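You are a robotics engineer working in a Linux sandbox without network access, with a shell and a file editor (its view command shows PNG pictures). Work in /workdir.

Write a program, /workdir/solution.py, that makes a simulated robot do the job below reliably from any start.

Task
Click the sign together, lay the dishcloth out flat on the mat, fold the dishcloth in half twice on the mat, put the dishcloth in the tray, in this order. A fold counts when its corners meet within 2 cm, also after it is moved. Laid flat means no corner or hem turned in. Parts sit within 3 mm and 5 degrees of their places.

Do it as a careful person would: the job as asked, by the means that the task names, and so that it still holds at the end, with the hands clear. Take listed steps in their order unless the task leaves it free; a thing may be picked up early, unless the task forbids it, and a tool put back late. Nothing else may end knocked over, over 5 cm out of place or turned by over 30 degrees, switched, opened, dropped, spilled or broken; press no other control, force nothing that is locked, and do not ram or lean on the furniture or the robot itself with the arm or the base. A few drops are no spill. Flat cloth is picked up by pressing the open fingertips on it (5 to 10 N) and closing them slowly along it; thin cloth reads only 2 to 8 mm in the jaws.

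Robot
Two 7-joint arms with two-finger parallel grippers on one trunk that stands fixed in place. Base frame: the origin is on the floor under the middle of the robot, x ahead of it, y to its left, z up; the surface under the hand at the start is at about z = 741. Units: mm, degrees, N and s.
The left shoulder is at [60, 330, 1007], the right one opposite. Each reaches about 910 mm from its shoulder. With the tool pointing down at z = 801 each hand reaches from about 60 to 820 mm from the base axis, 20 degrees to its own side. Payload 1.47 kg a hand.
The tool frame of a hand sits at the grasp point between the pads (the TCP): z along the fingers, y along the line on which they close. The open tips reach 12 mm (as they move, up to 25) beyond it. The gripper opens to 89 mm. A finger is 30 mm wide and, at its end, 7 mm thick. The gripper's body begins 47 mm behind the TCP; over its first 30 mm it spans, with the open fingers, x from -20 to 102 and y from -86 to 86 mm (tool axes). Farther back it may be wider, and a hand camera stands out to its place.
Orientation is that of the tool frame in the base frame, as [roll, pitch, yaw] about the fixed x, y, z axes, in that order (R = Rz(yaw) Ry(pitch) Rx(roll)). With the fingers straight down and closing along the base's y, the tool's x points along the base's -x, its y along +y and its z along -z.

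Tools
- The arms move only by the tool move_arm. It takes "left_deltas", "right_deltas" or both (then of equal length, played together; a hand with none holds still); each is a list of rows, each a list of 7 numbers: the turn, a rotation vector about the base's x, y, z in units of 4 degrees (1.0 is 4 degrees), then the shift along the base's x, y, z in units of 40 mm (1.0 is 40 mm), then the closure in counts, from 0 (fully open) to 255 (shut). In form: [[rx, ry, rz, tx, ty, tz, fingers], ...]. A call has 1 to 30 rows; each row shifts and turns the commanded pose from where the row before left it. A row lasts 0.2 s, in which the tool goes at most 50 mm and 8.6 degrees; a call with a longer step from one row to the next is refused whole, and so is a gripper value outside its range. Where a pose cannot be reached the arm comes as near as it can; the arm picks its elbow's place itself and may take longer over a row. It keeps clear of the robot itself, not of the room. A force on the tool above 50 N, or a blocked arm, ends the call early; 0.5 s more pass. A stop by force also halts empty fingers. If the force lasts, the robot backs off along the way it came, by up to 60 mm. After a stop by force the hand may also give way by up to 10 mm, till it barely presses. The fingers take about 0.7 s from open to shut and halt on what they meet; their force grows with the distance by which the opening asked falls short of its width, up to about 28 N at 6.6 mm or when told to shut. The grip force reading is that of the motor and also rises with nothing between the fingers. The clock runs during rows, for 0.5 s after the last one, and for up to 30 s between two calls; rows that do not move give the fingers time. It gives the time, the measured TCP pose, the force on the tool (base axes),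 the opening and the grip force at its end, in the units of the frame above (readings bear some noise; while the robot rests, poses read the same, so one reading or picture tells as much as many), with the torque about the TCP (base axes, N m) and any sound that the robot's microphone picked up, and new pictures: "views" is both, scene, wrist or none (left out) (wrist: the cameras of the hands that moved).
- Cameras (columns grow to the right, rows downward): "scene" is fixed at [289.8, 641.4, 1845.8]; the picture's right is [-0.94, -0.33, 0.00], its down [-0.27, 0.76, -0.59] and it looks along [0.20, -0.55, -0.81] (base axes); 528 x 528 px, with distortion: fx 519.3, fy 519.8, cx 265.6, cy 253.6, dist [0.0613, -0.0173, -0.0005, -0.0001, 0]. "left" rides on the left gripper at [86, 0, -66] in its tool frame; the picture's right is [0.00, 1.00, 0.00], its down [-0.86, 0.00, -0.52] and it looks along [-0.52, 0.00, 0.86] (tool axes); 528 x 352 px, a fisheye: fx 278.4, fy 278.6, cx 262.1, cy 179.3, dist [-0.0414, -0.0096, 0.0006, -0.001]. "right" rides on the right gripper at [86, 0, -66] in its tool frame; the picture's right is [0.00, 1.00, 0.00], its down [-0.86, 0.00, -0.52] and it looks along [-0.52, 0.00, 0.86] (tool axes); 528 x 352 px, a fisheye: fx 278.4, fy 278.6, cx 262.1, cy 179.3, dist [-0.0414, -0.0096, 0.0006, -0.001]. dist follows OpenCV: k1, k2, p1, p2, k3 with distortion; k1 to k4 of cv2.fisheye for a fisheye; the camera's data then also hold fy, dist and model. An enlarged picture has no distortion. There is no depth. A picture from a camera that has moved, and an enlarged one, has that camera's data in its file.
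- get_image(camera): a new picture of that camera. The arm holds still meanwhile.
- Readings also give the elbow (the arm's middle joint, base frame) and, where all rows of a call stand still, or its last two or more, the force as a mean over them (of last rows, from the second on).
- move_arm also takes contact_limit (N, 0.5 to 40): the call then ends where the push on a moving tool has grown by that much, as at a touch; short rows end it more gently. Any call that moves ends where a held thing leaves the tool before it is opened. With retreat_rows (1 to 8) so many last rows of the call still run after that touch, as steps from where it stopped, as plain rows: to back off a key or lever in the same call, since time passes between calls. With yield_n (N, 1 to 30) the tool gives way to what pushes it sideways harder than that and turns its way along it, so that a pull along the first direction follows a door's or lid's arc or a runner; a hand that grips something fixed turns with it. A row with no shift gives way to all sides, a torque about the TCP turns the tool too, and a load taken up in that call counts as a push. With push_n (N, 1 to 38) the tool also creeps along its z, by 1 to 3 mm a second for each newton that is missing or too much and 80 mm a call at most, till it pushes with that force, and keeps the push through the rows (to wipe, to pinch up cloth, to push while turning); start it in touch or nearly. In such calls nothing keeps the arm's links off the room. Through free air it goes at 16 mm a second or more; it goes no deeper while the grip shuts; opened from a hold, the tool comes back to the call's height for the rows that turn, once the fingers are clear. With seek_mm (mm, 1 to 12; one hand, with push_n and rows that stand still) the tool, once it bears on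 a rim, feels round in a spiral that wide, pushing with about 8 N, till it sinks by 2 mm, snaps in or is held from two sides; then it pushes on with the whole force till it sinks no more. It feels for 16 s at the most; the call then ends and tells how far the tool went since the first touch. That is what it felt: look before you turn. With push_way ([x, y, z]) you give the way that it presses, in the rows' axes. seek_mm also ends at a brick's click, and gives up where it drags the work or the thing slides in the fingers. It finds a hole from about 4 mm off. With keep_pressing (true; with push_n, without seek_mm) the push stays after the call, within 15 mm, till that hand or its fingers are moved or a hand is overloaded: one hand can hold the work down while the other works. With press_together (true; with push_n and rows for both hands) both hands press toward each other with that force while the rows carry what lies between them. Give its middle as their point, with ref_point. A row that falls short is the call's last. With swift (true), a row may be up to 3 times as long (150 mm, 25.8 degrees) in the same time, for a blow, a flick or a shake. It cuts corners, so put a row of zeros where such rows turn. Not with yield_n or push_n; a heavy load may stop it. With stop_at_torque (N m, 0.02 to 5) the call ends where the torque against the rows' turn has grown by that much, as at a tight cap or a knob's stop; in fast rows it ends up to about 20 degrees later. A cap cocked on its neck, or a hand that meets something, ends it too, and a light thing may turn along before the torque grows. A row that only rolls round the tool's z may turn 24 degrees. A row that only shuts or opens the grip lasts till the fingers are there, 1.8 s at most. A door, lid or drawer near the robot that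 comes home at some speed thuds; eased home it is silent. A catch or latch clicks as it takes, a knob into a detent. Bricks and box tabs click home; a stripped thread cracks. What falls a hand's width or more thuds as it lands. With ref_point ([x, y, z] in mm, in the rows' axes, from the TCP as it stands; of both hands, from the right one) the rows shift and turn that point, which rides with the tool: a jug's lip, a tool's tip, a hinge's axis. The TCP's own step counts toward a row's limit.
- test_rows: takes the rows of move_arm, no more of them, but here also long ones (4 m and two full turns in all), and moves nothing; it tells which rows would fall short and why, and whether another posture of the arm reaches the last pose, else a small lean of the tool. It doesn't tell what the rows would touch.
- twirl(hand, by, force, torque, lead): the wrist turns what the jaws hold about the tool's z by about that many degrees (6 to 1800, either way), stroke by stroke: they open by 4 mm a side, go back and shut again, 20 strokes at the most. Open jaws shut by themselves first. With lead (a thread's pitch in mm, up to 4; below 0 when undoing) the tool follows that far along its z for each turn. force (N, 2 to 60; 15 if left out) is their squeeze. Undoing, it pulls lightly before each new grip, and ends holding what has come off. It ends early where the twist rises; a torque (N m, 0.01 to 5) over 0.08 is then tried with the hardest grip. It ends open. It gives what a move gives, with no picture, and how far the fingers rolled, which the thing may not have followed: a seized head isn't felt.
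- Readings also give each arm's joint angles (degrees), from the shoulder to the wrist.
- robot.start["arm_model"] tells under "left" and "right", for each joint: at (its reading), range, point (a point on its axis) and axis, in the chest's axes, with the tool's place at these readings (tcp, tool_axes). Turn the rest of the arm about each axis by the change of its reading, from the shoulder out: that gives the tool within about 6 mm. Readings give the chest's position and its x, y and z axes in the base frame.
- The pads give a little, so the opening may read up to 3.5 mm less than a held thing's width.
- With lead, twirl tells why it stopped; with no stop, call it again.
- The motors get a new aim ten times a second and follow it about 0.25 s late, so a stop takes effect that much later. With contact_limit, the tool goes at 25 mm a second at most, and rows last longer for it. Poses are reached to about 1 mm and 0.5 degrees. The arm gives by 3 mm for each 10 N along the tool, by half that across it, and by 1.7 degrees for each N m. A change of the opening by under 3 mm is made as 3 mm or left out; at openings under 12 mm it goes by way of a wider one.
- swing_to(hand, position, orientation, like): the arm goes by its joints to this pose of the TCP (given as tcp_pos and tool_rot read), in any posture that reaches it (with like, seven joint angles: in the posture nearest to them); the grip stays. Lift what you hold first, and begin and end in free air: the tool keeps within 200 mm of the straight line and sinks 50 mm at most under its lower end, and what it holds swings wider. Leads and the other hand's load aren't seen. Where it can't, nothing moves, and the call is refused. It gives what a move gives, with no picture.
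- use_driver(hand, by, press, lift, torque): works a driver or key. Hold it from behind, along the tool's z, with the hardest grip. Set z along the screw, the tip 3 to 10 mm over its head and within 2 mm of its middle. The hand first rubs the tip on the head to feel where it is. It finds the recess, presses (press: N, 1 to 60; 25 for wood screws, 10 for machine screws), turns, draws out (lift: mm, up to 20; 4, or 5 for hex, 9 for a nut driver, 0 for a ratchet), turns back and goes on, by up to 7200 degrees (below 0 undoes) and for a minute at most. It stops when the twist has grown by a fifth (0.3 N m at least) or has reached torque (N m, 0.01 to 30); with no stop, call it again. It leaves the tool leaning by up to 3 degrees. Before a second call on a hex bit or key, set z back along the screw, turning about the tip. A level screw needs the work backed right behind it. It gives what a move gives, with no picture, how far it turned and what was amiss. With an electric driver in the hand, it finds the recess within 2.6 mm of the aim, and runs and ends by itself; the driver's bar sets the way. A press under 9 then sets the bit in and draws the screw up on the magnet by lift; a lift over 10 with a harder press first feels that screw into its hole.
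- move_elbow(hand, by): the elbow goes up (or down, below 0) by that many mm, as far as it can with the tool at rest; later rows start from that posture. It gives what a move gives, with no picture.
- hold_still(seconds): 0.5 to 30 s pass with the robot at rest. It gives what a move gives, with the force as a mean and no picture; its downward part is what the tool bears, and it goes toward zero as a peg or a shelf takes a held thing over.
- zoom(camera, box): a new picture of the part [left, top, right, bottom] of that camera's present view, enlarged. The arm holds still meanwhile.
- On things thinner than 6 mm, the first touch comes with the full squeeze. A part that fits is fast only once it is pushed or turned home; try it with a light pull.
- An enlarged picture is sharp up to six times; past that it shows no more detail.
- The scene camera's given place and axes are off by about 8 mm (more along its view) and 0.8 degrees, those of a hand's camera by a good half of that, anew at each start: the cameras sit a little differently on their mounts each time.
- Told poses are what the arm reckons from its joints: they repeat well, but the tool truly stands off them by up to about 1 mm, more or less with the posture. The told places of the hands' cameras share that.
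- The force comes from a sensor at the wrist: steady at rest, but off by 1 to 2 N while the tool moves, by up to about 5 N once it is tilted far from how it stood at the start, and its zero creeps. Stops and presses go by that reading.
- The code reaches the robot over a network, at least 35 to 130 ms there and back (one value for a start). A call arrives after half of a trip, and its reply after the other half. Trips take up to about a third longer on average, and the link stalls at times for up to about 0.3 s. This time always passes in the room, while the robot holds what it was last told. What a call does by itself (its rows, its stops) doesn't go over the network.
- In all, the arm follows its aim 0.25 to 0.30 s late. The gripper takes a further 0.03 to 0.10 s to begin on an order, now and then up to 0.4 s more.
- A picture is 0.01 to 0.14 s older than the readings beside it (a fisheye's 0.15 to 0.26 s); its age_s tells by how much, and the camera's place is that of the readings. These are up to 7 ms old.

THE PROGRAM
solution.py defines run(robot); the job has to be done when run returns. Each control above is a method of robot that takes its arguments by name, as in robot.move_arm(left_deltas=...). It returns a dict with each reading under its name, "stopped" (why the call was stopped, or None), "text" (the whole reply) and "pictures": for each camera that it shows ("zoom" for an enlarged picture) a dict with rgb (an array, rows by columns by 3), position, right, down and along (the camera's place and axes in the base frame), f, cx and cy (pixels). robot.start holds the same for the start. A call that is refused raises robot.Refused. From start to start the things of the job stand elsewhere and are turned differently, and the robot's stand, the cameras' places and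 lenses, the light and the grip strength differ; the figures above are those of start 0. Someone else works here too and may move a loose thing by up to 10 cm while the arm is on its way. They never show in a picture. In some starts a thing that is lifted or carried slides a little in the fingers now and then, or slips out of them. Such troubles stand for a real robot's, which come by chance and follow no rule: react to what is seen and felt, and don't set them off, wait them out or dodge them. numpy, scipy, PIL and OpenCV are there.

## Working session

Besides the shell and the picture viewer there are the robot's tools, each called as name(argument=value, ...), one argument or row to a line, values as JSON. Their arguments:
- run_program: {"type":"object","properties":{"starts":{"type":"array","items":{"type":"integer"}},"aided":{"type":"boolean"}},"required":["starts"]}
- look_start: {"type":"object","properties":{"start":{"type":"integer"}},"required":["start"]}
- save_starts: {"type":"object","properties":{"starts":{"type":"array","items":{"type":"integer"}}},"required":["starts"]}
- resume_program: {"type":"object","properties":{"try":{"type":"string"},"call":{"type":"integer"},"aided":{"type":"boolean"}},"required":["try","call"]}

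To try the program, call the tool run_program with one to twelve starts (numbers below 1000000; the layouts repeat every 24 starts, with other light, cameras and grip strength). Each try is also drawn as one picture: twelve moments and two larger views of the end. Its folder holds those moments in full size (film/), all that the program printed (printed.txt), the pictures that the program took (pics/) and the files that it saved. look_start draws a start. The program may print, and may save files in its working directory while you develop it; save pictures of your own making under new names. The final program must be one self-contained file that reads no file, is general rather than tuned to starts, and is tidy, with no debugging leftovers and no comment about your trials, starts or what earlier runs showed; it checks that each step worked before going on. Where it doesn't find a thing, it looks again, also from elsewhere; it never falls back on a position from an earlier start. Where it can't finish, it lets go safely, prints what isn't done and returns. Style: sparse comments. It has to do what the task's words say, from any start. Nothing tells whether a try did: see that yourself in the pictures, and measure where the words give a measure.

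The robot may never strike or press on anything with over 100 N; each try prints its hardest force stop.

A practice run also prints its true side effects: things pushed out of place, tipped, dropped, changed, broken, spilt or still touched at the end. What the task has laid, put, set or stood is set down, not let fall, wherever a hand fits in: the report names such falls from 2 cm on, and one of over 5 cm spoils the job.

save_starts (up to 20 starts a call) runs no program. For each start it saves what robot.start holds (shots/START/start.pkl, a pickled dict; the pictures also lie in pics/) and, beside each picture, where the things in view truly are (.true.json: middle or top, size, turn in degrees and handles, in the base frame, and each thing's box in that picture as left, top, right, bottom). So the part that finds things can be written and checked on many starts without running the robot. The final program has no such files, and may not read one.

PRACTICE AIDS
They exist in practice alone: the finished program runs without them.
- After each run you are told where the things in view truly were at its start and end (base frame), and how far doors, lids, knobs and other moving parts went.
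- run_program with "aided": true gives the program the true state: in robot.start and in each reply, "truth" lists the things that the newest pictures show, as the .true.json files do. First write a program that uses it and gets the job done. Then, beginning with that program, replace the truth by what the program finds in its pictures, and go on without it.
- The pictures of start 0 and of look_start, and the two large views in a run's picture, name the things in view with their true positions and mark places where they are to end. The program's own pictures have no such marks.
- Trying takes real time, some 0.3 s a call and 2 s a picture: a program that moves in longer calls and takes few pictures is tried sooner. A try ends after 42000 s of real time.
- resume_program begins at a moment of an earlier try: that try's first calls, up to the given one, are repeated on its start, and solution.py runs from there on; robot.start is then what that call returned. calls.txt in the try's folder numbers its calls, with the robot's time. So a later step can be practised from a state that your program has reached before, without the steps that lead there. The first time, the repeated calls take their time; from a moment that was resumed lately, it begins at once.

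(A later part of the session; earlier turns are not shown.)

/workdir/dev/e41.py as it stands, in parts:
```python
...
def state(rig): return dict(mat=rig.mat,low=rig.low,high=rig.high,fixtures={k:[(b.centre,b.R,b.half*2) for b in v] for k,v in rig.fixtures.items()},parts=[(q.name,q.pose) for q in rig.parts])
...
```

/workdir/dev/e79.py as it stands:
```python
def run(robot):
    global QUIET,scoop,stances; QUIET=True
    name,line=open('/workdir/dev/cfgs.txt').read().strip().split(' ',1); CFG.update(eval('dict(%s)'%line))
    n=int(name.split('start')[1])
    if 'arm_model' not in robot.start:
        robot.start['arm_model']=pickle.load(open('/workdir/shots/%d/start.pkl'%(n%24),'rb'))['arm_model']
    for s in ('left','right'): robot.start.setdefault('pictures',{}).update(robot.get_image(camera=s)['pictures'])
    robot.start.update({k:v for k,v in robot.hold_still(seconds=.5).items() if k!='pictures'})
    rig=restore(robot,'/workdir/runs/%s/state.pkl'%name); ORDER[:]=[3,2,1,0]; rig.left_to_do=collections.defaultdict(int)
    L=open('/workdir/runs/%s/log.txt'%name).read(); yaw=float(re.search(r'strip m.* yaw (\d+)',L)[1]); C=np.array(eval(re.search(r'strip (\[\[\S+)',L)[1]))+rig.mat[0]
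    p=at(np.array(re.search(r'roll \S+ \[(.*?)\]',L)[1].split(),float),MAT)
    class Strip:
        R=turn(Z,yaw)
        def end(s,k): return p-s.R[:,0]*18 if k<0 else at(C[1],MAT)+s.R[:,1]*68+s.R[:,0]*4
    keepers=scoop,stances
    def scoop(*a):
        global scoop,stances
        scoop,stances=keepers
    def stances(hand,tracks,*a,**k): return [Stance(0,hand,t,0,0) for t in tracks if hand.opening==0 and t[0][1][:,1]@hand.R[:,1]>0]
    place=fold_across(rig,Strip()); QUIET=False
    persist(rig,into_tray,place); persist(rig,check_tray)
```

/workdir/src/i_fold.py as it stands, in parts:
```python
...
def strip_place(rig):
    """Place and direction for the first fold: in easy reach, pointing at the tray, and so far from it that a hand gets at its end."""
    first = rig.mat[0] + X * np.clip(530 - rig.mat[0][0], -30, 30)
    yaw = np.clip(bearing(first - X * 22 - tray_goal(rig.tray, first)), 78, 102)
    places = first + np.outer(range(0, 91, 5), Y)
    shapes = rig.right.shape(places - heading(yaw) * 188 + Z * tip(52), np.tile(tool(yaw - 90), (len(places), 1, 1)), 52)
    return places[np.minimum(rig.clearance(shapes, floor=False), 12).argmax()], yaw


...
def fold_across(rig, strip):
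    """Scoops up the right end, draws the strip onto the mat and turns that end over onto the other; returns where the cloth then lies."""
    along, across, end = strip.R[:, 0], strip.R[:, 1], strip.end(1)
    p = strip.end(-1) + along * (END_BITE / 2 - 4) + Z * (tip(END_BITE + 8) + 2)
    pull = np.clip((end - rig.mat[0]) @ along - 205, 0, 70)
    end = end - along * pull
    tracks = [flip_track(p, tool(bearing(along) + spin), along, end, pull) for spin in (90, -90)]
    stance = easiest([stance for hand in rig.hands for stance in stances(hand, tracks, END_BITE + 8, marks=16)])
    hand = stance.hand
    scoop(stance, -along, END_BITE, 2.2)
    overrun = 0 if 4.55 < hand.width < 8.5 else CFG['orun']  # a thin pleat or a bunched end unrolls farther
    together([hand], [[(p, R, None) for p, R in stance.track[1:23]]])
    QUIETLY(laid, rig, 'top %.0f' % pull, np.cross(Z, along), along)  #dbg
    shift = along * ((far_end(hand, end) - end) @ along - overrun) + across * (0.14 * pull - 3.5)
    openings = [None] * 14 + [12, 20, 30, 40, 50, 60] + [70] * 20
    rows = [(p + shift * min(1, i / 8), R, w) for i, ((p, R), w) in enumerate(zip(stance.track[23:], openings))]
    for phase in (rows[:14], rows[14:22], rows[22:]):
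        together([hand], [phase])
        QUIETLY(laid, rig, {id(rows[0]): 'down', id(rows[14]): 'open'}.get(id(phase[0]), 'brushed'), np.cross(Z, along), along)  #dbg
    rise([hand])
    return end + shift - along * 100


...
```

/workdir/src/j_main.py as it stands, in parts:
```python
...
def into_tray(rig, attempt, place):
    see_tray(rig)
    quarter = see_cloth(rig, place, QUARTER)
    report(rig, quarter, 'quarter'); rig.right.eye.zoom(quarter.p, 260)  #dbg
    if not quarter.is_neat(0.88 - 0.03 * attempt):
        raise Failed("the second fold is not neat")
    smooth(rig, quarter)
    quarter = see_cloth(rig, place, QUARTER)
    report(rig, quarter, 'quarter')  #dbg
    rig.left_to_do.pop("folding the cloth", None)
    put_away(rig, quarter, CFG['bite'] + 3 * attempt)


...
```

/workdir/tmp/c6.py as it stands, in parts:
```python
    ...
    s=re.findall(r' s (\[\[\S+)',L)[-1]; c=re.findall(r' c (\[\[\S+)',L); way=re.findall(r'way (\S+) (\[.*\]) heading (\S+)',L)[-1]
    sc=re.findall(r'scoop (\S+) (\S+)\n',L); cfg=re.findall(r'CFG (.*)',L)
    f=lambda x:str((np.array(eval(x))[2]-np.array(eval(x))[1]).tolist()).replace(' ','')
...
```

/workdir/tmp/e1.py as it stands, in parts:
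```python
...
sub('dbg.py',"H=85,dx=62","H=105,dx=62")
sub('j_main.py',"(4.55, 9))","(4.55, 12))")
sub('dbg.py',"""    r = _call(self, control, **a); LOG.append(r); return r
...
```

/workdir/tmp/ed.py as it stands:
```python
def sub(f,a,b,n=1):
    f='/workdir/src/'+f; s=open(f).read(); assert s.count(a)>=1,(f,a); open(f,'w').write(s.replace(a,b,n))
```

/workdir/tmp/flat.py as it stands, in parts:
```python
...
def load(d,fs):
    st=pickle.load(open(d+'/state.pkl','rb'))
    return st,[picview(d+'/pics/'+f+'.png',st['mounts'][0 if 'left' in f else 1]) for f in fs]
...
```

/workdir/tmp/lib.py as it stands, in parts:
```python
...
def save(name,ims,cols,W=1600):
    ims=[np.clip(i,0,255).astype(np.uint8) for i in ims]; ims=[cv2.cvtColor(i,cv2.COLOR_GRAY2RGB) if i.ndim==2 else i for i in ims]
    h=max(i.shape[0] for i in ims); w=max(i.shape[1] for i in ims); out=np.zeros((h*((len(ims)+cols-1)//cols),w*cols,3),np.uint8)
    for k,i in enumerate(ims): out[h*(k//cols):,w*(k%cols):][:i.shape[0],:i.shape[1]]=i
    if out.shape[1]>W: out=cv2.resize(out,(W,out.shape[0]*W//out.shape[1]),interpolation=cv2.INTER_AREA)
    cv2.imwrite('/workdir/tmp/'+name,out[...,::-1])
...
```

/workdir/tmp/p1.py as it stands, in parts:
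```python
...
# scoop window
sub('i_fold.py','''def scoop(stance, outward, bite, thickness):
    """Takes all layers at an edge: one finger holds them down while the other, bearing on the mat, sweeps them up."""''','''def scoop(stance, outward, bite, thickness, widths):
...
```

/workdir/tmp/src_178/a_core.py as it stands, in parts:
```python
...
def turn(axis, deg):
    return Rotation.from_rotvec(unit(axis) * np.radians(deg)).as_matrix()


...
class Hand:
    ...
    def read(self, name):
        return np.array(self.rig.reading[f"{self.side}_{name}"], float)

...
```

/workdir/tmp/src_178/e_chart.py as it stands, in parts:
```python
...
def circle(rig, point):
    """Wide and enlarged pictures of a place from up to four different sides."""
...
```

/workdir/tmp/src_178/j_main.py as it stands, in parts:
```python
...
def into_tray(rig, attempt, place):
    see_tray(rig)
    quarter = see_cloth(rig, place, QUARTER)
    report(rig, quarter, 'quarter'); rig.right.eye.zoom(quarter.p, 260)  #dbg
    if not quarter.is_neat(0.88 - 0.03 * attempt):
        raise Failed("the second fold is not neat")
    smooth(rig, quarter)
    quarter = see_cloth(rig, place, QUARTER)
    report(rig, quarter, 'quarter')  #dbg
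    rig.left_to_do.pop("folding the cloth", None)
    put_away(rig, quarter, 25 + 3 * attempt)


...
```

```bash
cd /workdir/tmp; cat > wad.py <<'P'
from lib import *
import re
rows=[]
for d in sorted(glob.glob('/workdir/runs/1[4-9]*_start*')):
    r=int(d.split('/')[-1][:3])
    if r<147 or r in (163,): continue
    try: L=open(d+'/log.txt').read(); st=pickle.load(open(d+'/state.pkl','rb'))
    except OSError: continue
    if re.search(r'CFG.*a=(47|58)',L) or ' scoop ' not in L: continue
    pre=L[:L.index(' scoop ')]
    try: yaw=float(re.findall(r'strip m.* yaw (\d+)',pre)[-1]); C=np.array(eval(re.findall(r'strip (\[\[\S+)',pre)[-1]))+st['mat'][0]; M=re.findall(r'miss (\S+) roll (\S+) \[(.*?)\] \[(.*?)\]',pre); m=M[-1]
    except IndexError: continue
    p=np.array(m[2].split(),float); F=np.array(m[3].split(),float); w=re.search(r' scoop (\S+) (\S+)',L); R=turn(Z,yaw); o=(p-(C[2]+C[3])/2)@R; T=re.findall(r' tray m.*SPREAD (\d+)',L); Q=re.findall(r' quarter m.*SPREAD (\d+)',L)
    rows.append((r,int(d.split('start')[1]),o[0],o[1],p[2],float(m[0]),float(m[1]),F[2],float(w[1]),float(w[2]),'far left' in L,int(Q[-1]) if Q else 0,int(T[0]) if T else 0))
A=np.array(rows); print(len(A),A.mean(0).round(1),A.std(0).round(1)); print(A[A[:,9]>=7.8].round(1)); print(A[A[:,9]<4.55].round(1)); print(np.corrcoef(A[:,2:].T)[[6,7]].round(2))
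im=np.full((400,1200,3),255,np.uint8)
for j,k in enumerate((2,3,5)):
    for a in A: cv2.circle(im,(int(200+400*j+(a[k]-A[:,k].mean())*18),int(400-a[9]*33)),3,(255,0,0) if a[10] else (0,0,255),-1)
cv2.imwrite('a.png',im); np.save('wad.npy',A)
P
python3 wad.py
```

```text
203 [157.  103.2  23.6  64.8 764.2  -0.5   2.1  10.8   7.7   6.2   0.2  15.7  15.9] [ 7.2 39.2  2.   1.9  0.4  2.3  0.6  0.8  1.   1.   0.4  9.6  9.6]
[[152.   82.   25.6  66.  764.   -0.6   1.8  11.1  10.8  10.5   0.  102.   33. ]
 [156.   94.   23.3  65.8 764.3   0.7   1.7   9.9   9.8   9.4   0.   31.   24. ]
 [160.  204.   25.8  65.1 764.4   1.4   1.7  11.1  10.1   9.7   0.   12.   22. ]
 [162.   76.   22.5  66.5 764.    0.5   1.9  11.5   9.2   9.2   0.   17.   48. ]
 [164.   82.   24.7  65.6 764.5  -1.9   2.1   9.8  10.5  10.5   0.   15.   44. ]
 [168.   89.   22.6  65.2 763.6   2.9   2.9  11.1  10.8  10.5   1.   27.   76. ]]
[[147.  148.   18.7  66.8 764.9  -2.9   2.1  10.5   8.8   4.    0.   39.   39. ]
 [149.   73.   21.3  64.6 763.7   2.5   3.5  10.1   8.7   3.7   1.   34.   15. ]
 [149.   83.   21.2  64.7 764.    3.7   3.1  11.9   8.7   3.7   1.   29.    7. ]
 [150.   78.   20.4  65.1 763.9  -2.4   3.2  11.3   8.8   4.1   1.   24.   24. ]
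 [150.   90.   15.1  63.7 764.8  -3.9   3.3  10.6   6.    3.2   1.   88.   64. ]
 [158.  179.   19.1  64.5 765.8  -0.4   3.6  12.    7.2   3.2   1.   37.   27. ]
 [159.   86.   25.1  65.8 764.2  -1.6   1.8  11.1   7.1   4.3   0.   11.    6. ]
 [160.  192.   24.9  61.9 764.2  -2.7   2.1  10.2   8.9   4.4   0.   16.   12. ]
 [167.   89.   21.2  65.2 763.5   1.1   3.6  11.1   8.1   4.    1.   13.    9. ]]
[[ 0.04 -0.05 -0.16 -0.01 -0.    0.02  1.    0.55 -0.03  0.18  0.2 ]
 [ 0.12 -0.02 -0.15 -0.02 -0.12 -0.03  0.55  1.   -0.1   0.06  0.23]]
```

```bash
cd /workdir/tmp; python3 - <<'P'
from ed import sub
sub('i_fold.py',"CFG['orun']","8")
sub('j_main.py',"CFG['bite'] + 3 * attempt","25 + 3 * attempt")
sub('i_fold.py',"range(0, 91, 5)","range(-10, 91, 5)")
sub('i_fold.py',"@ along - 205, 0, 70)","@ along - 193, 0, 70)")
sub('dbg.py',"d1=11","d1=10")
P
cd ..; cat dev/e70.py; echo '* d1=10' > dev/cfgs.txt; ./mk.sh e70
```

```text
(no output)
```

run_program(
  starts=[241,242,243,244,245,246,247,248,249,250,251,252],
  aided=true,
)

```text
start 241: the program ran to its end; ended at 969 s after 607 calls; force stops 0; side effects: none; picture: runs/180_start241/film.png
truly, at the start (base frame, mm): card frame middle [697.0, -111.0, 769.0], turned 155.0 degrees; offer card middle [720.0, 269.0, 778.0], turned -76.0 degrees; header clip middle [720.0, 394.0, 755.0], turned -136.0 degrees; sign post middle [685.0, 221.0, 750.0], turned -93.0 degrees; sign post middle [765.0, 160.0, 749.0], turned -97.0 degrees; dishcloth middle [477.0, 346.0, 741.0], its own corners [[274.0, 496.0, 736.0], [271.0, 214.0, 738.0], [672.0, 204.0, 741.0], [676.0, 479.0, 741.0]], 100% lying open; mat top [490.0, 0.0, 741.0], turned -90.0 degrees; show tray top [533.0, -393.0, 744.0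], turned -91.0 degrees; card block middle [718.0, 269.0, 750.0], turned -76.0 degrees; tray middle [533.0, -393.0, 771.0], turned -91.0 degrees; sign foot middle [715.0, 100.0, 752.0], turned -90.0 degrees
truly, at the end (base frame, mm): card frame middle [715.0, 100.0, 842.0], turned 90.0 degrees; offer card middle [714.0, 101.0, 860.0], turned -90.0 degrees; header clip middle [713.0, 100.0, 895.0], turned 90.0 degrees; sign post middle [715.0, 68.0, 790.0], turned -151.0 degrees; sign post middle [715.0, 132.0, 790.0], turned 180.0 degrees; dishcloth middle [486.0, -388.0, 750.0], its own corners [[552.0, -294.0, 754.0], [548.0, -291.0, 748.0], [551.0, -289.0, 747.0], [552.0, -295.0, 745.0]], 26% lying open; mat top [490.0, 0.0, 741.0], turned -90.0 degrees; show tray top [533.0, -393.0, 744.0], turned -91.0 degrees; tray middle [533.0, -393.0, 772.0], turned -91.0 degrees
Done.

start 242: the program ran to its end; ended at 832 s after 537 calls; force stops 0; side effects: none; picture: runs/180_start242/film.png
truly, at the start (base frame, mm): card frame middle [746.0, -218.0, 768.0], turned 42.0 degrees; offer card middle [724.0, 163.0, 778.0], turned -62.0 degrees; header clip middle [749.0, 254.0, 755.0], turned -138.0 degrees; sign post middle [667.0, -189.0, 749.0], turned -68.0 degrees; dishcloth middle [449.0, 237.0, 739.0], its own corners [[273.0, 397.0, 711.0], [276.0, 119.0, 690.0], [634.0, 90.0, 742.0], [655.0, 361.0, 741.0]], 95% lying open; mat top [490.0, -100.0, 741.0], turned -90.0 degrees; show tray top [610.0, -449.0, 744.0], turned -94.0 degrees; tray middle [610.0, -449.0, 771.0], turned -94.0 degrees; sign foot middle [715.0, 0.0, 752.0], turned -90.0 degrees
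truly, at the end (base frame, mm): card frame middle [715.0, 0.0, 842.0], turned 90.0 degrees; offer card middle [715.0, 0.0, 860.0], turned -90.0 degrees; header clip middle [714.0, 1.0, 895.0], turned 90.0 degrees; sign post middle [715.0, -32.0, 790.0], turned -12.0 degrees; sign post middle [715.0, 32.0, 790.0], turned -90.0 degrees; dishcloth middle [506.0, -29.0, 743.0], its own corners [[594.0, -227.0, 743.0], [599.0, -220.0, 744.0], [542.0, 178.0, 742.0], [544.0, 172.0, 741.0]], 53% lying open; mat top [490.0, -100.0, 741.0], turned -90.0 degrees; show tray top [610.0, -449.0, 744.0], turned -94.0 degrees; tray middle [610.0, -449.0, 771.0], turned -94.0 degrees
Trying again: the hand cannot reach the cloth.
Trying again: the hand cannot reach the cloth.
Trying again: the hand cannot reach the cloth.
Stopped: it failed three times.
Not done: folding the cloth; putting the cloth in the tray.

start 243: the program ran to its end; ended at 944 s after 596 calls; force stops 0; side effects: none; picture: runs/180_start243/film.png
truly, at the start (base frame, mm): card frame middle [620.0, -316.0, 769.0], turned -156.0 degrees; offer card middle [679.0, 106.0, 778.0], turned -88.0 degrees; header clip middle [637.0, 122.0, 755.0], turned -90.0 degrees; sign post middle [657.0, -143.0, 749.0], turned 165.0 degrees; sign post middle [663.0, -226.0, 749.0], turned -94.0 degrees; dishcloth middle [408.0, 213.0, 740.0], its own corners [[218.0, 345.0, 702.0], [217.0, 64.0, 725.0], [614.0, 87.0, 741.0], [593.0, 368.0, 741.0]], 100% lying open; mat top [440.0, -150.0, 741.0], turned -90.0 degrees; show tray top [544.0, -545.0, 744.0], turned -101.0 degrees; tray middle [544.0, -545.0, 771.0], turned -101.0 degrees; sign foot middle [665.0, -50.0, 752.0], turned -90.0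 degrees
truly, at the end (base frame, mm): card frame middle [665.0, -51.0, 842.0], turned -89.0 degrees; offer card middle [665.0, -51.0, 860.0], turned -89.0 degrees; header clip middle [665.0, -52.0, 895.0], turned -89.0 degrees; sign post middle [665.0, -83.0, 790.0], turned -150.0 degrees; sign post middle [665.0, -19.0, 790.0], turned -151.0 degrees; dishcloth middle [478.0, -529.0, 750.0], its own corners [[539.0, -431.0, 759.0], [536.0, -432.0, 757.0], [540.0, -433.0, 756.0], [544.0, -438.0, 747.0]], 27% lying open; mat top [440.0, -150.0, 741.0], turned -90.0 degrees; show tray top [544.0, -545.0, 744.0], turned -101.0 degrees; tray middle [544.0, -545.0, 772.0], turned -101.0 degrees
Done.

start 244: the program ran to its end; ended at 844 s after 532 calls; force stops 0; side effects: none; picture: runs/180_start244/film.png
truly, at the start (base frame, mm): card frame middle [619.0, -209.0, 769.0], turned 18.0 degrees; offer card middle [644.0, 78.0, 778.0], turned -92.0 degrees; header clip middle [706.0, 148.0, 755.0], turned 96.0 degrees; sign post middle [659.0, -328.0, 749.0], turned 115.0 degrees; sign post middle [742.0, -320.0, 749.0], turned -153.0 degrees; dishcloth middle [402.0, 270.0, 739.0], its own corners [[249.0, 472.0, 741.0], [223.0, 204.0, 671.0], [547.0, 77.0, 742.0], [631.0, 345.0, 741.0]], 100% lying open; mat top [440.0, -150.0, 741.0], turned -90.0 degrees; show tray top [490.0, -585.0, 744.0], turned -92.0 degrees; card block middle [642.0, 78.0, 750.0], turned -92.0 degrees; sign foot middle [665.0, -50.0, 752.0], turned -90.0 degrees
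truly, at the end (base frame, mm): card frame middle [664.0, -50.0, 842.0], turned 90.0 degrees; offer card middle [664.0, -50.0, 860.0], turned -90.0 degrees; header clip middle [663.0, -49.0, 895.0], turned 89.0 degrees; sign post middle [665.0, -82.0, 790.0], turned -147.0 degrees; sign post middle [665.0, -18.0, 790.0], turned -150.0 degrees; dishcloth middle [439.0, -575.0, 750.0], its own corners [[510.0, -486.0, 760.0], [502.0, -479.0, 751.0], [505.0, -481.0, 747.0], [508.0, -482.0, 745.0]], 27% lying open; mat top [440.0, -150.0, 741.0], turned -90.0 degrees; show tray top [490.0, -585.0, 744.0], turned -92.0 degrees; tray middle [490.0, -585.0, 772.0], turned -92.0 degrees
Done.

start 245: the program ran to its end; ended at 854 s after 550 calls; force stops 0; side effects: none; picture: runs/180_start245/film.png
truly, at the start (base frame, mm): card frame middle [683.0, -55.0, 768.0], turned -178.0 degrees; offer card middle [697.0, 162.0, 778.0], turned -103.0 degrees; header clip middle [634.0, 251.0, 755.0], turned 95.0 degrees; sign post middle [738.0, -223.0, 749.0], turned 125.0 degrees; sign post middle [677.0, -166.0, 749.0], turned -86.0 degrees; dishcloth middle [400.0, 307.0, 739.0], its own corners [[221.0, 406.0, 675.0], [227.0, 132.0, 738.0], [622.0, 213.0, 741.0], [561.0, 488.0, 741.0]], 100% lying open; mat top [440.0, -50.0, 741.0], turned -90.0 degrees; show tray top [524.0, -487.0, 744.0], turned -81.0 degrees; tray middle [524.0, -487.0, 771.0], turned -81.0 degrees; sign foot middle [665.0, 50.0, 752.0], turned -90.0 degrees; card block middle [696.0, 162.0, 750.0], turned -103.0 degrees
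truly, at the end (base frame, mm): card frame middle [665.0, 50.0, 842.0], turned -90.0 degrees; offer card middle [666.0, 50.0, 860.0], turned -90.0 degrees; header clip middle [666.0, 50.0, 895.0], turned 90.0 degrees; sign post middle [665.0, 17.0, 790.0], turned -163.0 degrees; sign post middle [665.0, 81.0, 790.0], turned -149.0 degrees; dishcloth middle [515.0, -480.0, 750.0], its own corners [[555.0, -375.0, 763.0], [551.0, -374.0, 757.0], [555.0, -372.0, 756.0], [561.0, -377.0, 747.0]], 27% lying open; mat top [440.0, -50.0, 741.0], turned -90.0 degrees; show tray top [524.0, -487.0, 744.0], turned -81.0 degrees; tray middle [524.0, -487.0, 771.0], turned -81.0 degrees
Done.

start 246: the program ran to its end; ended at 1120 s after 696 calls; force stops 0; side effects: none; picture: runs/180_start246/film.png
truly, at the start (base frame, mm): card frame middle [730.0, -184.0, 768.0], turned 11.0 degrees; offer card middle [705.0, 273.0, 778.0], turned -88.0 degrees; header clip middle [632.0, 271.0, 755.0], turned 58.0 degrees; sign post middle [732.0, 163.0, 749.0], turned -108.0 degrees; sign post middle [698.0, 32.0, 749.0], turned -12.0 degrees; dishcloth middle [421.0, 375.0, 740.0], its own corners [[241.0, 553.0, 741.0], [213.0, 275.0, 709.0], [593.0, 205.0, 742.0], [638.0, 483.0, 741.0]], 100% lying open; mat top [440.0, 50.0, 741.0], turned -90.0 degrees; show tray top [475.0, -394.0, 744.0], turned -90.0 degrees; tray middle [475.0, -394.0, 771.0], turned -90.0 degrees; sign foot middle [665.0, 150.0, 752.0], turned -90.0 degrees
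truly, at the end (base frame, mm): card frame middle [666.0, 150.0, 842.0], turned -90.0 degrees; offer card middle [665.0, 150.0, 860.0], turned -90.0 degrees; header clip middle [664.0, 151.0, 895.0], turned -89.0 degrees; sign post middle [665.0, 118.0, 790.0], turned -105.0 degrees; sign post middle [665.0, 182.0, 790.0], turned 159.0 degrees; dishcloth middle [451.0, -393.0, 750.0], its own corners [[510.0, -294.0, 760.0], [511.0, -292.0, 748.0], [509.0, -293.0, 746.0], [514.0, -301.0, 745.0]], 26% lying open; mat top [440.0, 50.0, 741.0], turned -90.0 degrees; show tray top [475.0, -394.0, 744.0], turned -90.0 degrees; tray middle [475.0, -394.0, 771.0], turned -90.0 degrees
Trying again: the post has been moved.
Trying again: the right arm was stopped: stopped (right hand): the held thing left the tool; the commanded pose is now the measured one.
Trying again: the frame slipped out of the fingers.
Done.

start 247: the program ran to its end; ended at 903 s after 574 calls; force stops 0; side effects: none; picture: runs/180_start247/film.png
truly, at the start (base frame, mm): card frame middle [712.0, -244.0, 768.0], turned 175.0 degrees; offer card middle [581.0, 219.0, 778.0], turned -60.0 degrees; header clip middle [592.0, 334.0, 755.0], turned -137.0 degrees; sign post middle [651.0, -147.0, 749.0], turned -98.0 degrees; sign post middle [597.0, -94.0, 749.0], turned 95.0 degrees; dishcloth middle [361.0, 337.0, 739.0], its own corners [[212.0, 542.0, 741.0], [173.0, 276.0, 679.0], [502.0, 141.0, 742.0], [592.0, 407.0, 741.0]], 100% lying open; mat top [390.0, -50.0, 741.0], turned -90.0 degrees; show tray top [499.0, -434.0, 744.0], turned -95.0 degrees; card block middle [579.0, 218.0, 750.0], turned -60.0 degrees; tray middle [499.0, -434.0, 771.0],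 turned -95.0 degrees; sign foot middle [615.0, 50.0, 752.0], turned -90.0 degrees
truly, at the end (base frame, mm): card frame middle [616.0, 49.0, 842.0], turned -90.0 degrees; offer card middle [615.0, 49.0, 860.0], turned -90.0 degrees; header clip middle [614.0, 49.0, 895.0], turned 90.0 degrees; sign post middle [615.0, 18.0, 790.0], turned -150.0 degrees; sign post middle [615.0, 82.0, 790.0], turned -149.0 degrees; dishcloth middle [432.0, -424.0, 750.0], its own corners [[490.0, -329.0, 756.0], [493.0, -327.0, 754.0], [490.0, -325.0, 753.0], [492.0, -329.0, 748.0]], 27% lying open; mat top [390.0, -50.0, 741.0], turned -90.0 degrees; show tray top [499.0, -434.0, 744.0], turned -95.0 degrees; tray middle [499.0, -434.0, 772.0], turned -95.0 degrees
Done.

start 248: the program ran to its end; ended at 985 s after 620 calls; force stops 0; side effects: none; picture: runs/180_start248/film.png
truly, at the start (base frame, mm): card frame middle [684.0, -127.0, 768.0], turned -114.0 degrees; offer card middle [679.0, 257.0, 778.0], turned -88.0 degrees; header clip middle [702.0, 403.0, 755.0], turned 6.0 degrees; sign post middle [610.0, 261.0, 749.0], turned -27.0 degrees; sign post middle [803.0, -183.0, 749.0], turned 130.0 degrees; dishcloth middle [409.0, 314.0, 740.0], its own corners [[273.0, 526.0, 741.0], [222.0, 265.0, 677.0], [545.0, 121.0, 742.0], [633.0, 347.0, 741.0]], 97% lying open; mat top [440.0, 0.0, 741.0], turned -90.0 degrees; show tray top [522.0, -421.0, 744.0], turned -87.0 degrees; tray middle [522.0, -421.0, 771.0], turned -87.0 degrees; card block middle [677.0, 256.0, 750.0], turned -88.0 degrees; stock carton middle [870.0, -520.0, 795.0], turned -90.0 degrees
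truly, at the end (base frame, mm): card frame middle [665.0, 99.0, 842.0], turned -90.0 degrees; offer card middle [665.0, 99.0, 860.0], turned -90.0 degrees; header clip middle [666.0, 99.0, 895.0], turned -90.0 degrees; sign post middle [665.0, 67.0, 790.0], turned -162.0 degrees; sign post middle [665.0, 131.0, 790.0], turned -124.0 degrees; dishcloth middle [464.0, -412.0, 749.0], its own corners [[525.0, -317.0, 760.0], [517.0, -311.0, 753.0], [523.0, -310.0, 751.0], [524.0, -313.0, 747.0]], 27% lying open; mat top [440.0, 0.0, 741.0], turned -90.0 degrees; show tray top [521.0, -417.0, 744.0], turned -88.0 degrees; tray middle [521.0, -417.0, 772.0], turned -88.0 degrees
Trying again: the post has been moved.
Done.

start 249: the program ran to its end; ended at 1294 s after 824 calls; force stops 1, the hardest at 50 N; side effects: none; picture: runs/180_start249/film.png
truly, at the start (base frame, mm): card frame middle [617.0, -348.0, 769.0], turned 26.0 degrees; offer card middle [626.0, 86.0, 778.0], turned -78.0 degrees; header clip middle [719.0, 137.0, 755.0], turned -104.0 degrees; sign post middle [662.0, -264.0, 749.0], turned -123.0 degrees; sign post middle [740.0, -372.0, 749.0], turned -28.0 degrees; dishcloth middle [470.0, 277.0, 741.0], its own corners [[259.0, 416.0, 741.0], [270.0, 135.0, 741.0], [672.0, 145.0, 741.0], [661.0, 426.0, 741.0]], 100% lying open; mat top [440.0, -150.0, 741.0], turned -90.0 degrees; show tray top [561.0, -562.0, 744.0], turned -90.0 degrees; card block middle [625.0, 85.0, 750.0], turned -78.0 degrees; tray middle [561.0, -562.0, 771.0], turned -90.0 degrees; sign foot middle [665.0, -50.0, 752.0], turned -90.0 degrees; leaflet middle [859.0, -50.0, 873.0], turned -90.0 degrees
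truly, at the end (base frame, mm): card frame middle [672.0, -98.0, 842.0], turned 95.0 degrees; offer card middle [673.0, -98.0, 860.0], turned -85.0 degrees; header clip middle [673.0, -97.0, 895.0], turned 95.0 degrees; sign post middle [669.0, -66.0, 790.0], turned -133.0 degrees; sign post middle [675.0, -130.0, 790.0], turned -104.0 degrees; dishcloth middle [487.0, -556.0, 750.0], its own corners [[540.0, -453.0, 756.0], [536.0, -454.0, 754.0], [541.0, -454.0, 753.0], [545.0, -458.0, 746.0]], 27% lying open; mat top [440.0, -150.0, 741.0], turned -90.0 degrees; show tray top [561.0, -562.0, 744.0], turned -90.0 degrees; tray middle [561.0, -562.0, 772.0], turned -90.0 degrees
Trying again: the right arm was stopped: stopped (right hand): the held thing left the tool; the commanded pose is now the measured one.
Trying again: the post slipped out of the fingers.
Trying again: stopped in row 8 (right hand): the force on the tool passed its limit at 50 N (the readings are from after the stop); the commanded pose is now the measured one.
Trying again: the post was not gripped.
Trying again: the post was not gripped.
Trying again: the right hand did not arrive: stopped in row 5 (right hand): the held thing left the tool; the commanded pose is now the measured one.
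Trying again: the post slipped out of the fingers.
Done.

start 250: the program ran to its end; ended at 873 s after 580 calls; force stops 0; side effects: none; picture: runs/180_start250/film.png
truly, at the start (base frame, mm): card frame middle [700.0, -240.0, 768.0], turned -79.0 degrees; offer card middle [743.0, 162.0, 778.0], turned -100.0 degrees; header clip middle [721.0, 269.0, 755.0], turned -3.0 degrees; sign post middle [676.0, -98.0, 750.0], turned -20.0 degrees; sign post middle [767.0, -70.0, 749.0], turned 109.0 degrees; dishcloth middle [461.0, 312.0, 740.0], its own corners [[267.0, 431.0, 698.0], [274.0, 153.0, 736.0], [673.0, 198.0, 741.0], [637.0, 477.0, 741.0]], 100% lying open; mat top [490.0, -50.0, 741.0], turned -90.0 degrees; show tray top [592.0, -472.0, 744.0], turned -91.0 degrees; sign foot middle [715.0, 50.0, 752.0], turned -90.0 degrees
truly, at the end (base frame, mm): card frame middle [715.0, 50.0, 842.0], turned 90.0 degrees; offer card middle [715.0, 50.0, 860.0], turned -90.0 degrees; header clip middle [714.0, 49.0, 895.0], turned -90.0 degrees; sign post middle [715.0, 82.0, 790.0], turned -137.0 degrees; sign post middle [715.0, 18.0, 790.0], turned -140.0 degrees; dishcloth middle [519.0, -471.0, 752.0], its own corners [[577.0, -361.0, 760.0], [587.0, -384.0, 747.0], [580.0, -382.0, 746.0], [584.0, -390.0, 745.0]], 24% lying open; mat top [490.0, -50.0, 741.0], turned -90.0 degrees; show tray top [592.0, -472.0, 744.0], turned -91.0 degrees; tray middle [592.0, -472.0, 772.0], turned -91.0 degrees
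Done.

start 251: the program ran to its end; ended at 842 s after 529 calls; force stops 0; side effects: none; picture: runs/180_start251/film.png
truly, at the start (base frame, mm): card frame middle [715.0, -44.0, 768.0], turned 104.0 degrees; offer card middle [625.0, 317.0, 778.0], turned -119.0 degrees; header clip middle [758.0, 407.0, 755.0], turned -20.0 degrees; sign post middle [694.0, -169.0, 749.0], turned -71.0 degrees; sign post middle [615.0, 53.0, 750.0], turned -17.0 degrees; dishcloth middle [400.0, 460.0, 739.0], its own corners [[233.0, 651.0, 740.0], [225.0, 379.0, 673.0], [556.0, 276.0, 742.0], [623.0, 549.0, 741.0]], 99% lying open; mat top [440.0, 50.0, 741.0], turned -90.0 degrees; show tray top [565.0, -367.0, 744.0], turned -94.0 degrees; tray middle [565.0, -367.0, 771.0], turned -94.0 degrees; card block middle [623.0, 318.0, 750.0], turned -119.0 degrees
truly, at the end (base frame, mm): card frame middle [664.0, 150.0, 842.0], turned 90.0 degrees; offer card middle [664.0, 151.0, 860.0], turned 90.0 degrees; header clip middle [664.0, 151.0, 895.0], turned -90.0 degrees; sign post middle [665.0, 118.0, 790.0], turned -150.0 degrees; sign post middle [665.0, 182.0, 790.0], turned -130.0 degrees; dishcloth middle [496.0, -355.0, 750.0], its own corners [[544.0, -253.0, 758.0], [548.0, -255.0, 755.0], [552.0, -256.0, 754.0], [554.0, -257.0, 753.0]], 27% lying open; mat top [440.0, 50.0, 741.0], turned -90.0 degrees; show tray top [565.0, -365.0, 744.0], turned -94.0 degrees; tray middle [565.0, -365.0, 772.0], turned -94.0 degrees
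Done.

start 252: the program ran to its end; ended at 1015 s after 641 calls; force stops 0; side effects: none; picture: runs/180_start252/film.png
truly, at the start (base frame, mm): card frame middle [670.0, -179.0, 768.0], turned 164.0 degrees; offer card middle [667.0, 197.0, 778.0], turned -78.0 degrees; header clip middle [578.0, 326.0, 755.0], turned 92.0 degrees; sign post middle [657.0, -271.0, 749.0], turned -3.0 degrees; sign post middle [686.0, -101.0, 749.0], turned -130.0 degrees; dishcloth middle [389.0, 295.0, 738.0], its own corners [[229.0, 465.0, 707.0], [228.0, 188.0, 672.0], [565.0, 133.0, 742.0], [595.0, 389.0, 745.0]], 91% lying open; mat top [440.0, -50.0, 741.0], turned -90.0 degrees; show tray top [509.0, -455.0, 744.0], turned -94.0 degrees; tray middle [509.0, -455.0, 771.0], turned -94.0 degrees; card block middle [665.0, 196.0, 750.0], turned -78.0 degrees; sign foot middle [665.0, 50.0, 752.0], turned -90.0 degrees; leaflet middle [857.0, 59.0, 873.0], turned -91.0 degrees
truly, at the end (base frame, mm): card frame middle [665.0, 50.0, 842.0], turned -90.0 degrees; offer card middle [664.0, 51.0, 860.0], turned -90.0 degrees; header clip middle [664.0, 51.0, 895.0], turned 90.0 degrees; sign post middle [665.0, 18.0, 790.0], turned -140.0 degrees; sign post middle [665.0, 82.0, 790.0], turned -151.0 degrees; dishcloth middle [439.0, -448.0, 749.0], its own corners [[509.0, -356.0, 757.0], [502.0, -348.0, 750.0], [499.0, -349.0, 748.0], [502.0, -357.0, 745.0]], 26% lying open; mat top [440.0, -50.0, 741.0], turned -90.0 degrees; show tray top [509.0, -455.0, 744.0], turned -94.0 degrees; tray middle [509.0, -455.0, 772.0], turned -94.0 degrees
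Trying again: the right hand did not arrive: stopped in row 5 (right hand): the held thing left the tool; the commanded pose is now the measured one.
Trying again: the frame slipped out of the fingers.
Trying again: the frame is not seen in the fingers.
Done.
```

```bash
cd /workdir; python3 tmp/c5.py 180 | sed 's/ ov / /'; tail -12 runs/180_start242/log.txt | cut -c1-150; grep -E "place" runs/180_start242/log.txt runs/176_start74/log.txt; grep -E "FAILED|STOP|foot" runs/180_start249/log.txt | cut -c1-260 | head -30
```

```text
241 - sh [4,13] [2.4,2.4] [0,-5][5,-7] l p29 sc 6/6 7/3 O [8,-1,15] drag 28 Q [[3,5,1],[8,4,12]] 18 > [[1,-6,-1],[3,5,1],[3,1,11]] 14 T [[-1,-6,-2],[2,-2,1],[-2,-6,9]] 11 [[0,-6,-2],[3,-2,1],[-1,-5,7]] 9 m0.89
242 - sh [7,11] [4.4,4.4] [-1,-6][6,-6] - p- sc  O - drag - Q - - > - - T - - - - -
243 - sh [9,14] [2.9,2.9] [-2,-4][3,-6] r p37 sc 7/5 4/4 O [6,-2,15] drag 2 Q [[1,3,1],[6,12,9]] 22 > [[-2,-4,-1],[2,4,1],[-3,5,7]] 12 T [[-3,-6,-1],[5,0,2],[2,1,8]] 12 [[-4,-5,-9],[4,1,1],[1,2,3]] 15 m0.92
244 - sh [13,10] [2.4,3.1] [-2,1][3,-5] r p1 sc 8/6 4/4 O [5,-4,19] drag 4 Q [[3,8,0],[7,13,12]] 21 > [[-2,1,-2],[2,8,0],[-1,7,11]] 14 T [[-3,-2,-1],[3,1,2],[-4,-7,16]] 18 [[-3,-1,-2],[3,2,4],[-5,-5,13]] 16 m0.95
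245 - sh [8,13] [2.5,2.5] [-1,-4][5,-7] r p0 sc 8/6 4/4 O [10,-11,19] drag 2 Q [[4,2,1],[14,13,11]] 27 > [[0,-4,-2],[4,2,1],[3,5,10]] 15 T [[-3,-7,-4],[4,-3,1],[1,-5,13]] 18 [[-5,-6,-9],[4,-1,1],[1,-3,7]] 17 m0.93
246 - sh [6,15] [2.3,2.3] [-1,-5][5,-7] l p1 sc 6/6 5/3 O [6,-2,17] drag 27 Q [[1,8,2],[8,2,17]] 21 > [[0,-5,-1],[1,8,2],[3,3,12]] 16 T [[-4,-9,-1],[-1,0,2],[-1,-2,14]] 17 [[-4,-8,-1],[-2,1,2],[-1,-1,14]] 17 m0.88
247 - sh [6,11] [4.3,5.3] [-1,-4][5,-6] r p35 sc 9/8 4/3 O [8,-36,26] drag 39 Q [[1,-2,1],[12,-9,16]] 23 > [[-1,-4,-2],[0,-3,1],[11,-8,9]] 16 T [[-1,-4,-3],[-3,-5,1],[1,-7,7]] 10 [[-2,-4,-5],[-3,-2,1],[0,-4,3]] 8 m0.88
248 - sh [6,12] [2.5,4.7] [0,-4][4,-5] r p0 sc 6/5 7/3 O [11,-6,18] drag 4 Q [[6,6,1],[11,5,13]] 20 > [[0,-4,-2],[6,6,0],[4,1,11]] 14 T [[-1,-3,-2],[5,-1,2],[-2,-11,16]] 20 [[-1,-3,-4],[6,0,2],[-1,-7,9]] 14 m0.89
249 - sh [7,14] [2.4,4.0] [-2,-6][5,-15] r p9 sc 6/6 6/3 O [4,-3,15] drag 2 Q [[-2,0,2],[8,14,9]] 24 > [[-3,-6,0],[-2,1,2],[-4,5,7]] 13 T [[-3,-5,-3],[5,0,2],[-2,-2,7]] 11 [[-3,-5,-7],[5,1,1],[1,1,3]] 13 m0.90
250 - sh [5,10] [4.0,2.5] [-3,-5][4,-7] r p0 sc 8/5 6/4 O [13,7,12] drag 7 Q [[1,13,0],[21,35,3]] 47 > [[-2,-6,-1],[0,12,0],[11,26,6]] 36 T [[-3,-7,-1],[-7,-1,1],[4,25,7]] 34 [[-4,-8,-1],[-7,-2,1],[3,21,14]] 33 m0.80
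251 - sh [8,14] [2.4,2.4] [-2,-2][6,-6] l p9 sc 8/6 4/4 O [9,4,11] drag 23 Q [[0,7,1],[7,9,9]] 18 > [[-2,-2,-1],[0,7,1],[2,5,8]] 12 T [[-2,-2,-3],[3,-1,1],[1,-3,4]] 8 [[-2,-1,-1],[4,2,1],[8,4,4]] 12 m0.88
252 - sh [5,18] [2.3,2.3] [1,-6][6,-6] r p23 sc 7/6 3/3 O [5,-6,15] drag 2 Q [[-1,2,2],[8,8,11]] 20 > [[1,-6,-1],[0,1,2],[-2,2,10]] 14 T [[-3,-8,-3],[-3,1,1],[-11,-9,10]] 17 [[-3,-8,-3],[-3,1,2],[-10,-7,9]] 15 m0.89
#517 strip [[54,270,0],[52,276,1],[109,-122,3],[104,-129,2]]
#517 shear [6,10]
#517 strip m0.93 a0.99 yaw 98 B-T left,right [-1,-6] [6,-6]
#517 FAILED the hand cannot reach the cloth < easiest fold_across second_fold persist do_cloth
#526 strip [[54,270,0],[52,276,1],[109,-122,3],[104,-129,2]]
#526 shear [6,11]
#526 strip m0.93 a0.98 yaw 98 B-T left,right [-1,-6] [6,-6]
#526 FAILED the hand cannot reach the cloth < easiest fold_across second_fold persist do_cloth
#535 strip [[54,270,0],[52,276,1],[109,-122,3],[104,-129,2]]
#535 shear [7,11]
#535 strip m0.93 a0.99 yaw 98 B-T left,right [-1,-6] [6,-6]
#535 FAILED the hand cannot reach the cloth < easiest fold_across second_fold persist do_cloth
runs/180_start242/log.txt:#487 place [30,65,0] 98
runs/176_start74/log.txt:#39 place [30,70,0] 98
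#27 near cloth foot 200.0 False
#27  rec m3 foot True [0.89 0.89 0.89] [668. -52. 749.]
#156 FAILED swing_to was refused: it found no way there; nothing moved < call _logged swing go click_in
#166   meas m151 foot sup 0.54 [665.4 -50.3 752.3] d [ 0.3 -0.  -0.2] [0.  0.  0.1]
#191   meas m153 foot sup 0.70 [665.5 -49.9 752.6] d [0.2 0.4 0.2] [-0.   0.  -0.2]
#224 FAILED the right arm was stopped: stopped (right hand): the held thing left the tool; the commanded pose is now the measured one < swing go click_in mount build_sign
#224 FAILED the post slipped out of the fingers < lose still_held mount build_sign do_sign
#251   meas m157 foot sup 0.87 [664.7 -50.4 752.8] d [-0.6 -0.1  0.5] [ 0. -0.  0.]
#255 near cloth foot 200.0 False
#255  rec m272 foot True [0.89 0.18 0.89] [665. -50. 753.]
#260 STOP stopped in row 8 (right hand): the force on the tool passed its limit at 50 N (the readings are from after the stop); the commanded pose is now the me ('l', [330.6, 599.6, 1010.0], [179.8, 0.0, 44.9], [0.5, 0.1, 0.1], [-0.03, 0.06, -0.01], [-45.0, -1
#260 FAILED stopped in row 8 (right hand): the force on the tool passed its limit at 50 N (the readings are from after the stop); the commanded pose is now the measured one < together slide fetch mount build_sign
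#369 FAILED the post was not gripped < take_hold pick fetch mount build_sign
#387 FAILED the post was not gripped < take_hold pick fetch mount build_sign
#399 near cloth foot 200.0 False
#399  rec m451 foot True [0.99 0.99 1.  ] [672. -98. 753.]
#422 FAILED the right hand did not arrive: stopped in row 5 (right hand): the held thing left the tool; the commanded pose is now the measured one < move pick fetch mount build_sign
#423 FAILED the post slipped out of the fingers < lose still_held mount build_sign do_sign
#465   meas m474 foot sup 0.80 [672.7 -98.3 752.2] d [ 0.4 -0.1 -0.4] [ 0.  -0.   0.2]
#485   meas m476 foot sup 0.72 [673.1 -97.3 752.2] d [0.4 1.  0. ] [ 0.   0.  -0.2]
#506   meas m497 foot sup 0.72 [672.5 -98.4 752.4] d [-0.2 -0.1  0.2] [-0.  0.  0.]
#532   meas m499 foot sup 0.60 [673.  -97.6 752.5] d [0.5 0.8 0.1] [ 0.   0.  -0.3]
#532   meas m500 foot sup 0.60 [672.9 -97.6 752.7] d [-0.1 -0.   0.1] [ 0.  0. -0.]
#553   meas m505 foot sup 0.62 [672.1 -97.8 752.3] d [-0.4  0.6 -0.1] [ 0. -0.  0.]
#555   meas m510 foot sup 0.67 [672.1 -97.7 752.3] d [-0.   0.1  0. ] [-0.  0.  0.]
#573   meas m511 foot sup 0.72 [673.3 -97.7 752.6] d [ 1.2 -0.1  0.3] [0. 0. 0.]
#595   meas m516 foot sup 0.73 [672.5 -97.4 752.5] d [0.5 0.3 0.2] [-0.  0. -1.]
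#597   meas m521 foot sup 0.80 [672.5 -97.4 752.5] d [-0.  0.  0.] [-0.  0.  0.]
#615 STOP stopped in row 2 (left hand): the arm was blocked; the commanded pose is now the measured one ('l', [672.7, -90.0, 914.0], [-179.9, -30.3, -84.8], [0.3, 1.0, 2.1], [-0.04, 0.1, -0.05], [22.0, 48.0, 11.0, 65.0, 21.0, 53.0, -68.0]) ('r', [497.9, -100.5
#647   meas m522 foot sup 0.79 [673.7 -97.4 752.5] d [ 1.1 -0.  -0. ] [0.  0.  1.3]
```

```bash
cd /workdir; sed -n '/^#224/,/^#400/p' runs/180_start249/log.txt | grep -v "meas m.*post sup 0.[0-4]" | cut -c1-200 | grep -v " meas " | head -50; grep "^#260 STOP" runs/180_start249/log.txt | cut -c260-600; grep -n "^def \|^class " src/g_sign.py
```

```text
#224 FAILED the right arm was stopped: stopped (right hand): the held thing left the tool; the commanded pose is now the measured one < swing go click_in mount build_sign
#224 FAILED the post slipped out of the fingers < lose still_held mount build_sign do_sign
#251   hull post 0.28 [655,-53,765] [[-22,-4,-97],[92,31,-22],[31,-95,-3]]
#251   hull post 0.26 [659,-54,774] [[-35,21,-91],[91,31,-28],[22,-93,-29]]
#251   hull post 0.24 [672,-54,762] [[9,6,99],[-95,29,7],[-28,-96,8]]
#251 HUNTED post 0.58 [680,-33,761] [[-10,-8,-99],[-96,27,7],[26,96,-10]]
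#255 near cloth foot 200.0 False
#255  rec m272 foot True [0.89 0.18 0.89] [665. -50. 753.]
#255 DRAG post right 7.772451950032005 [680,-33,761] [22,-123,0] [[26,96,0],[96,-26,0],[0,0,-100]]
#260 STOP stopped in row 8 (right hand): the force on the tool passed its limit at 50 N (the readings are from after the stop); the commanded pose is now the me ('l', [330.6, 599.6, 1010.0], [179.8, 0
#260 FAILED stopped in row 8 (right hand): the force on the tool passed its limit at 50 N (the readings are from after the stop); the commanded pose is now the measured one < together slide fetch moun
#267 near cloth post 200.0 False
#267  rec m297 post True [0.25 0.3  0.36 0.48 0.34 0.34 0.31 0.24 0.58 0.56 0.55 0.55 0.46 0.45 0.44 0.43 0.78 0.61 0.58 0.58 0.45 0.44 0.43 0.56 0.  ] [615.  79. 749.]
#272  rec m299 post False [0.61 0.62] [615.  79. 749.]
#275  rec m299 post False [] [615.  79. 749.]
#278  rec m299 post False [] [615.  79. 749.]
#303  rec m316 post False [0.23 0.41 0.41 0.4  0.46 0.46 0.3  0.22 0.35 0.35 0.46 0.31 0.41 0.41 0.4  0.36 0.5 ] [288.  52. 749.]
#307  rec m333 post False [0.22 0.3  0.41 0.4  0.5  0.5  0.28 0.24 0.4  0.39 0.5  0.3  0.41 0.41 0.4  0.36 0.46] [288.  52. 749.]
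#310  rec m333 post False [] [288.  52. 749.]
#314  rec m342 post False [0.17 0.48 0.48 0.3  0.42 0.42 0.4  0.39 0.45] [314.  70. 749.]
#317  rec m342 post False [] [314.  70. 749.]
#320  rec m342 post False [] [314.  70. 749.]
#325  rec m359 post False [0.26 0.31 0.37 0.41 0.41 0.41 0.33 0.27 0.36 0.34 0.41 0.29 0.37 0.37 0.41 0.36 0.  ] [676. -60. 776.]
#329  rec m376 post False [0.4  0.4  0.36 0.36 0.35 0.35 0.35 0.35 0.38 0.37 0.39 0.38 0.36 0.36 0.36 0.36 0.  ] [676. -60. 776.]
#333 near cloth post 200.0 False
#333  rec m401 post True [0.37 0.44 0.37 0.48 0.47 0.46 0.32 0.3  0.62 0.59 0.58 0.55 0.48 0.47 0.48 0.47 0.64 0.63 0.6  0.59 0.46 0.46 0.47 0.5  0.27] [616.  78. 749.]
#338  rec m401 post False [] [616.  78. 749.]
#341  rec m401 post False [] [616.  78. 749.]
#344  rec m401 post False [] [616.  78. 749.]
#350  rec m410 post False [0.32 0.34 0.37 0.28 0.36 0.36 0.28 0.27 0.  ] [676. -60. 776.]
#354 near cloth post 200.0 False
#354  rec m419 post True [0.7  0.76 0.76 0.85 1.   0.74 0.64 0.51 0.49] [734. -99. 749.]
#358 near cloth post 200.0 False
#358  rec m428 post True [0.64 0.72 0.85 0.71 1.   1.   0.63 0.55 0.23] [734. -99. 750.]
#358 PLAN post left False
#369 FAILED the post was not gripped < take_hold pick fetch mount build_sign
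#377 near cloth post 200.0 False
#377  rec m438 post True [0.64 0.72 0.84 0.84 1.   1.   0.63 0.58 0.38] [734. -98. 750.]
#377 PLAN post left False
#387 FAILED the post was not gripped < take_hold pick fetch mount build_sign
#395 near cloth post 200.0 False
#395  rec m448 post True [0.7  0.7  0.85 0.85 1.   0.72 0.61 0.6  0.53] [734. -98. 750.]
#399 near cloth foot 200.0 False
#399  rec m451 foot True [0.99 0.99 1.  ] [672. -98. 753.]
#399 DRAG post right 9.066253075220887 [734,-98,750] [0,45,0] [[-85,49,18],[52,80,29],[0,34,-94]]
#414 near cloth post 200.0 False
#414  rec m460 post True [0.42 0.52 0.8  0.8  1.   0.59 0.49 0.4  0.38] [735. -54. 749.]
#414 PLAN post right False
#422 FAILED the right hand did not arrive: stopped in row 5 (right hand): the held thing left the tool; the commanded pose is now the measured one < move pick fetch mount build_sign
#423 FAILED the post slipped out of the fingers < lose still_held mount build_sign do_sign
18.0, 0.0, 128.0, 0.0, 70.0, -0.0]) ('r', [680.2, -108.4, 778.9], [-179.8, -0.5, 75.0], [0.5, -0.3, 0.1], [0.06, 0.07, 0.02], [18.0, 50.0, 3.0, 75.0, -2.0, 55.0, -54.0])
10:def locate(rig, kind):
34:def look_again(hand, part):
41:def take_hold(hand, part, width, hold, back=Z):
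53:def pick(hand, part, grip):
69:def hand_over(card, give, take, goal, grip):
107:def lose(hand, part, how):
114:def still_held(hand):
120:def tool_for(hand, pose):
126:def let_go(hand, pose, host=None):
134:def set_down(hand, pose):
145:def watch(hand, point):
169:def find_in_fingers(hand, views):
183:def sight_in(hand, eyes, foot, host):
199:def has_slid(hand, eyes):
211:def feel_in(hand, eyes, pose, axes):
238:def click_in(hand, foot, host, seat):
261:def bear_down(hand, zero, limit, lowest):
280:def press_home(rig, part):
306:def proudness(rig, part):
330:def back_off(rig):
340:def free_spot(rig):
345:def make_sure(rig, part):
356:def fetch(rig, part, seat):
382:def look_on_sign(rig, part, p, R):
392:def dropped_in(rig, kind, host, seat):
404:def mount(rig, kind, host, place):
442:def put_aside(hand):
458:def build_sign(rig):
```

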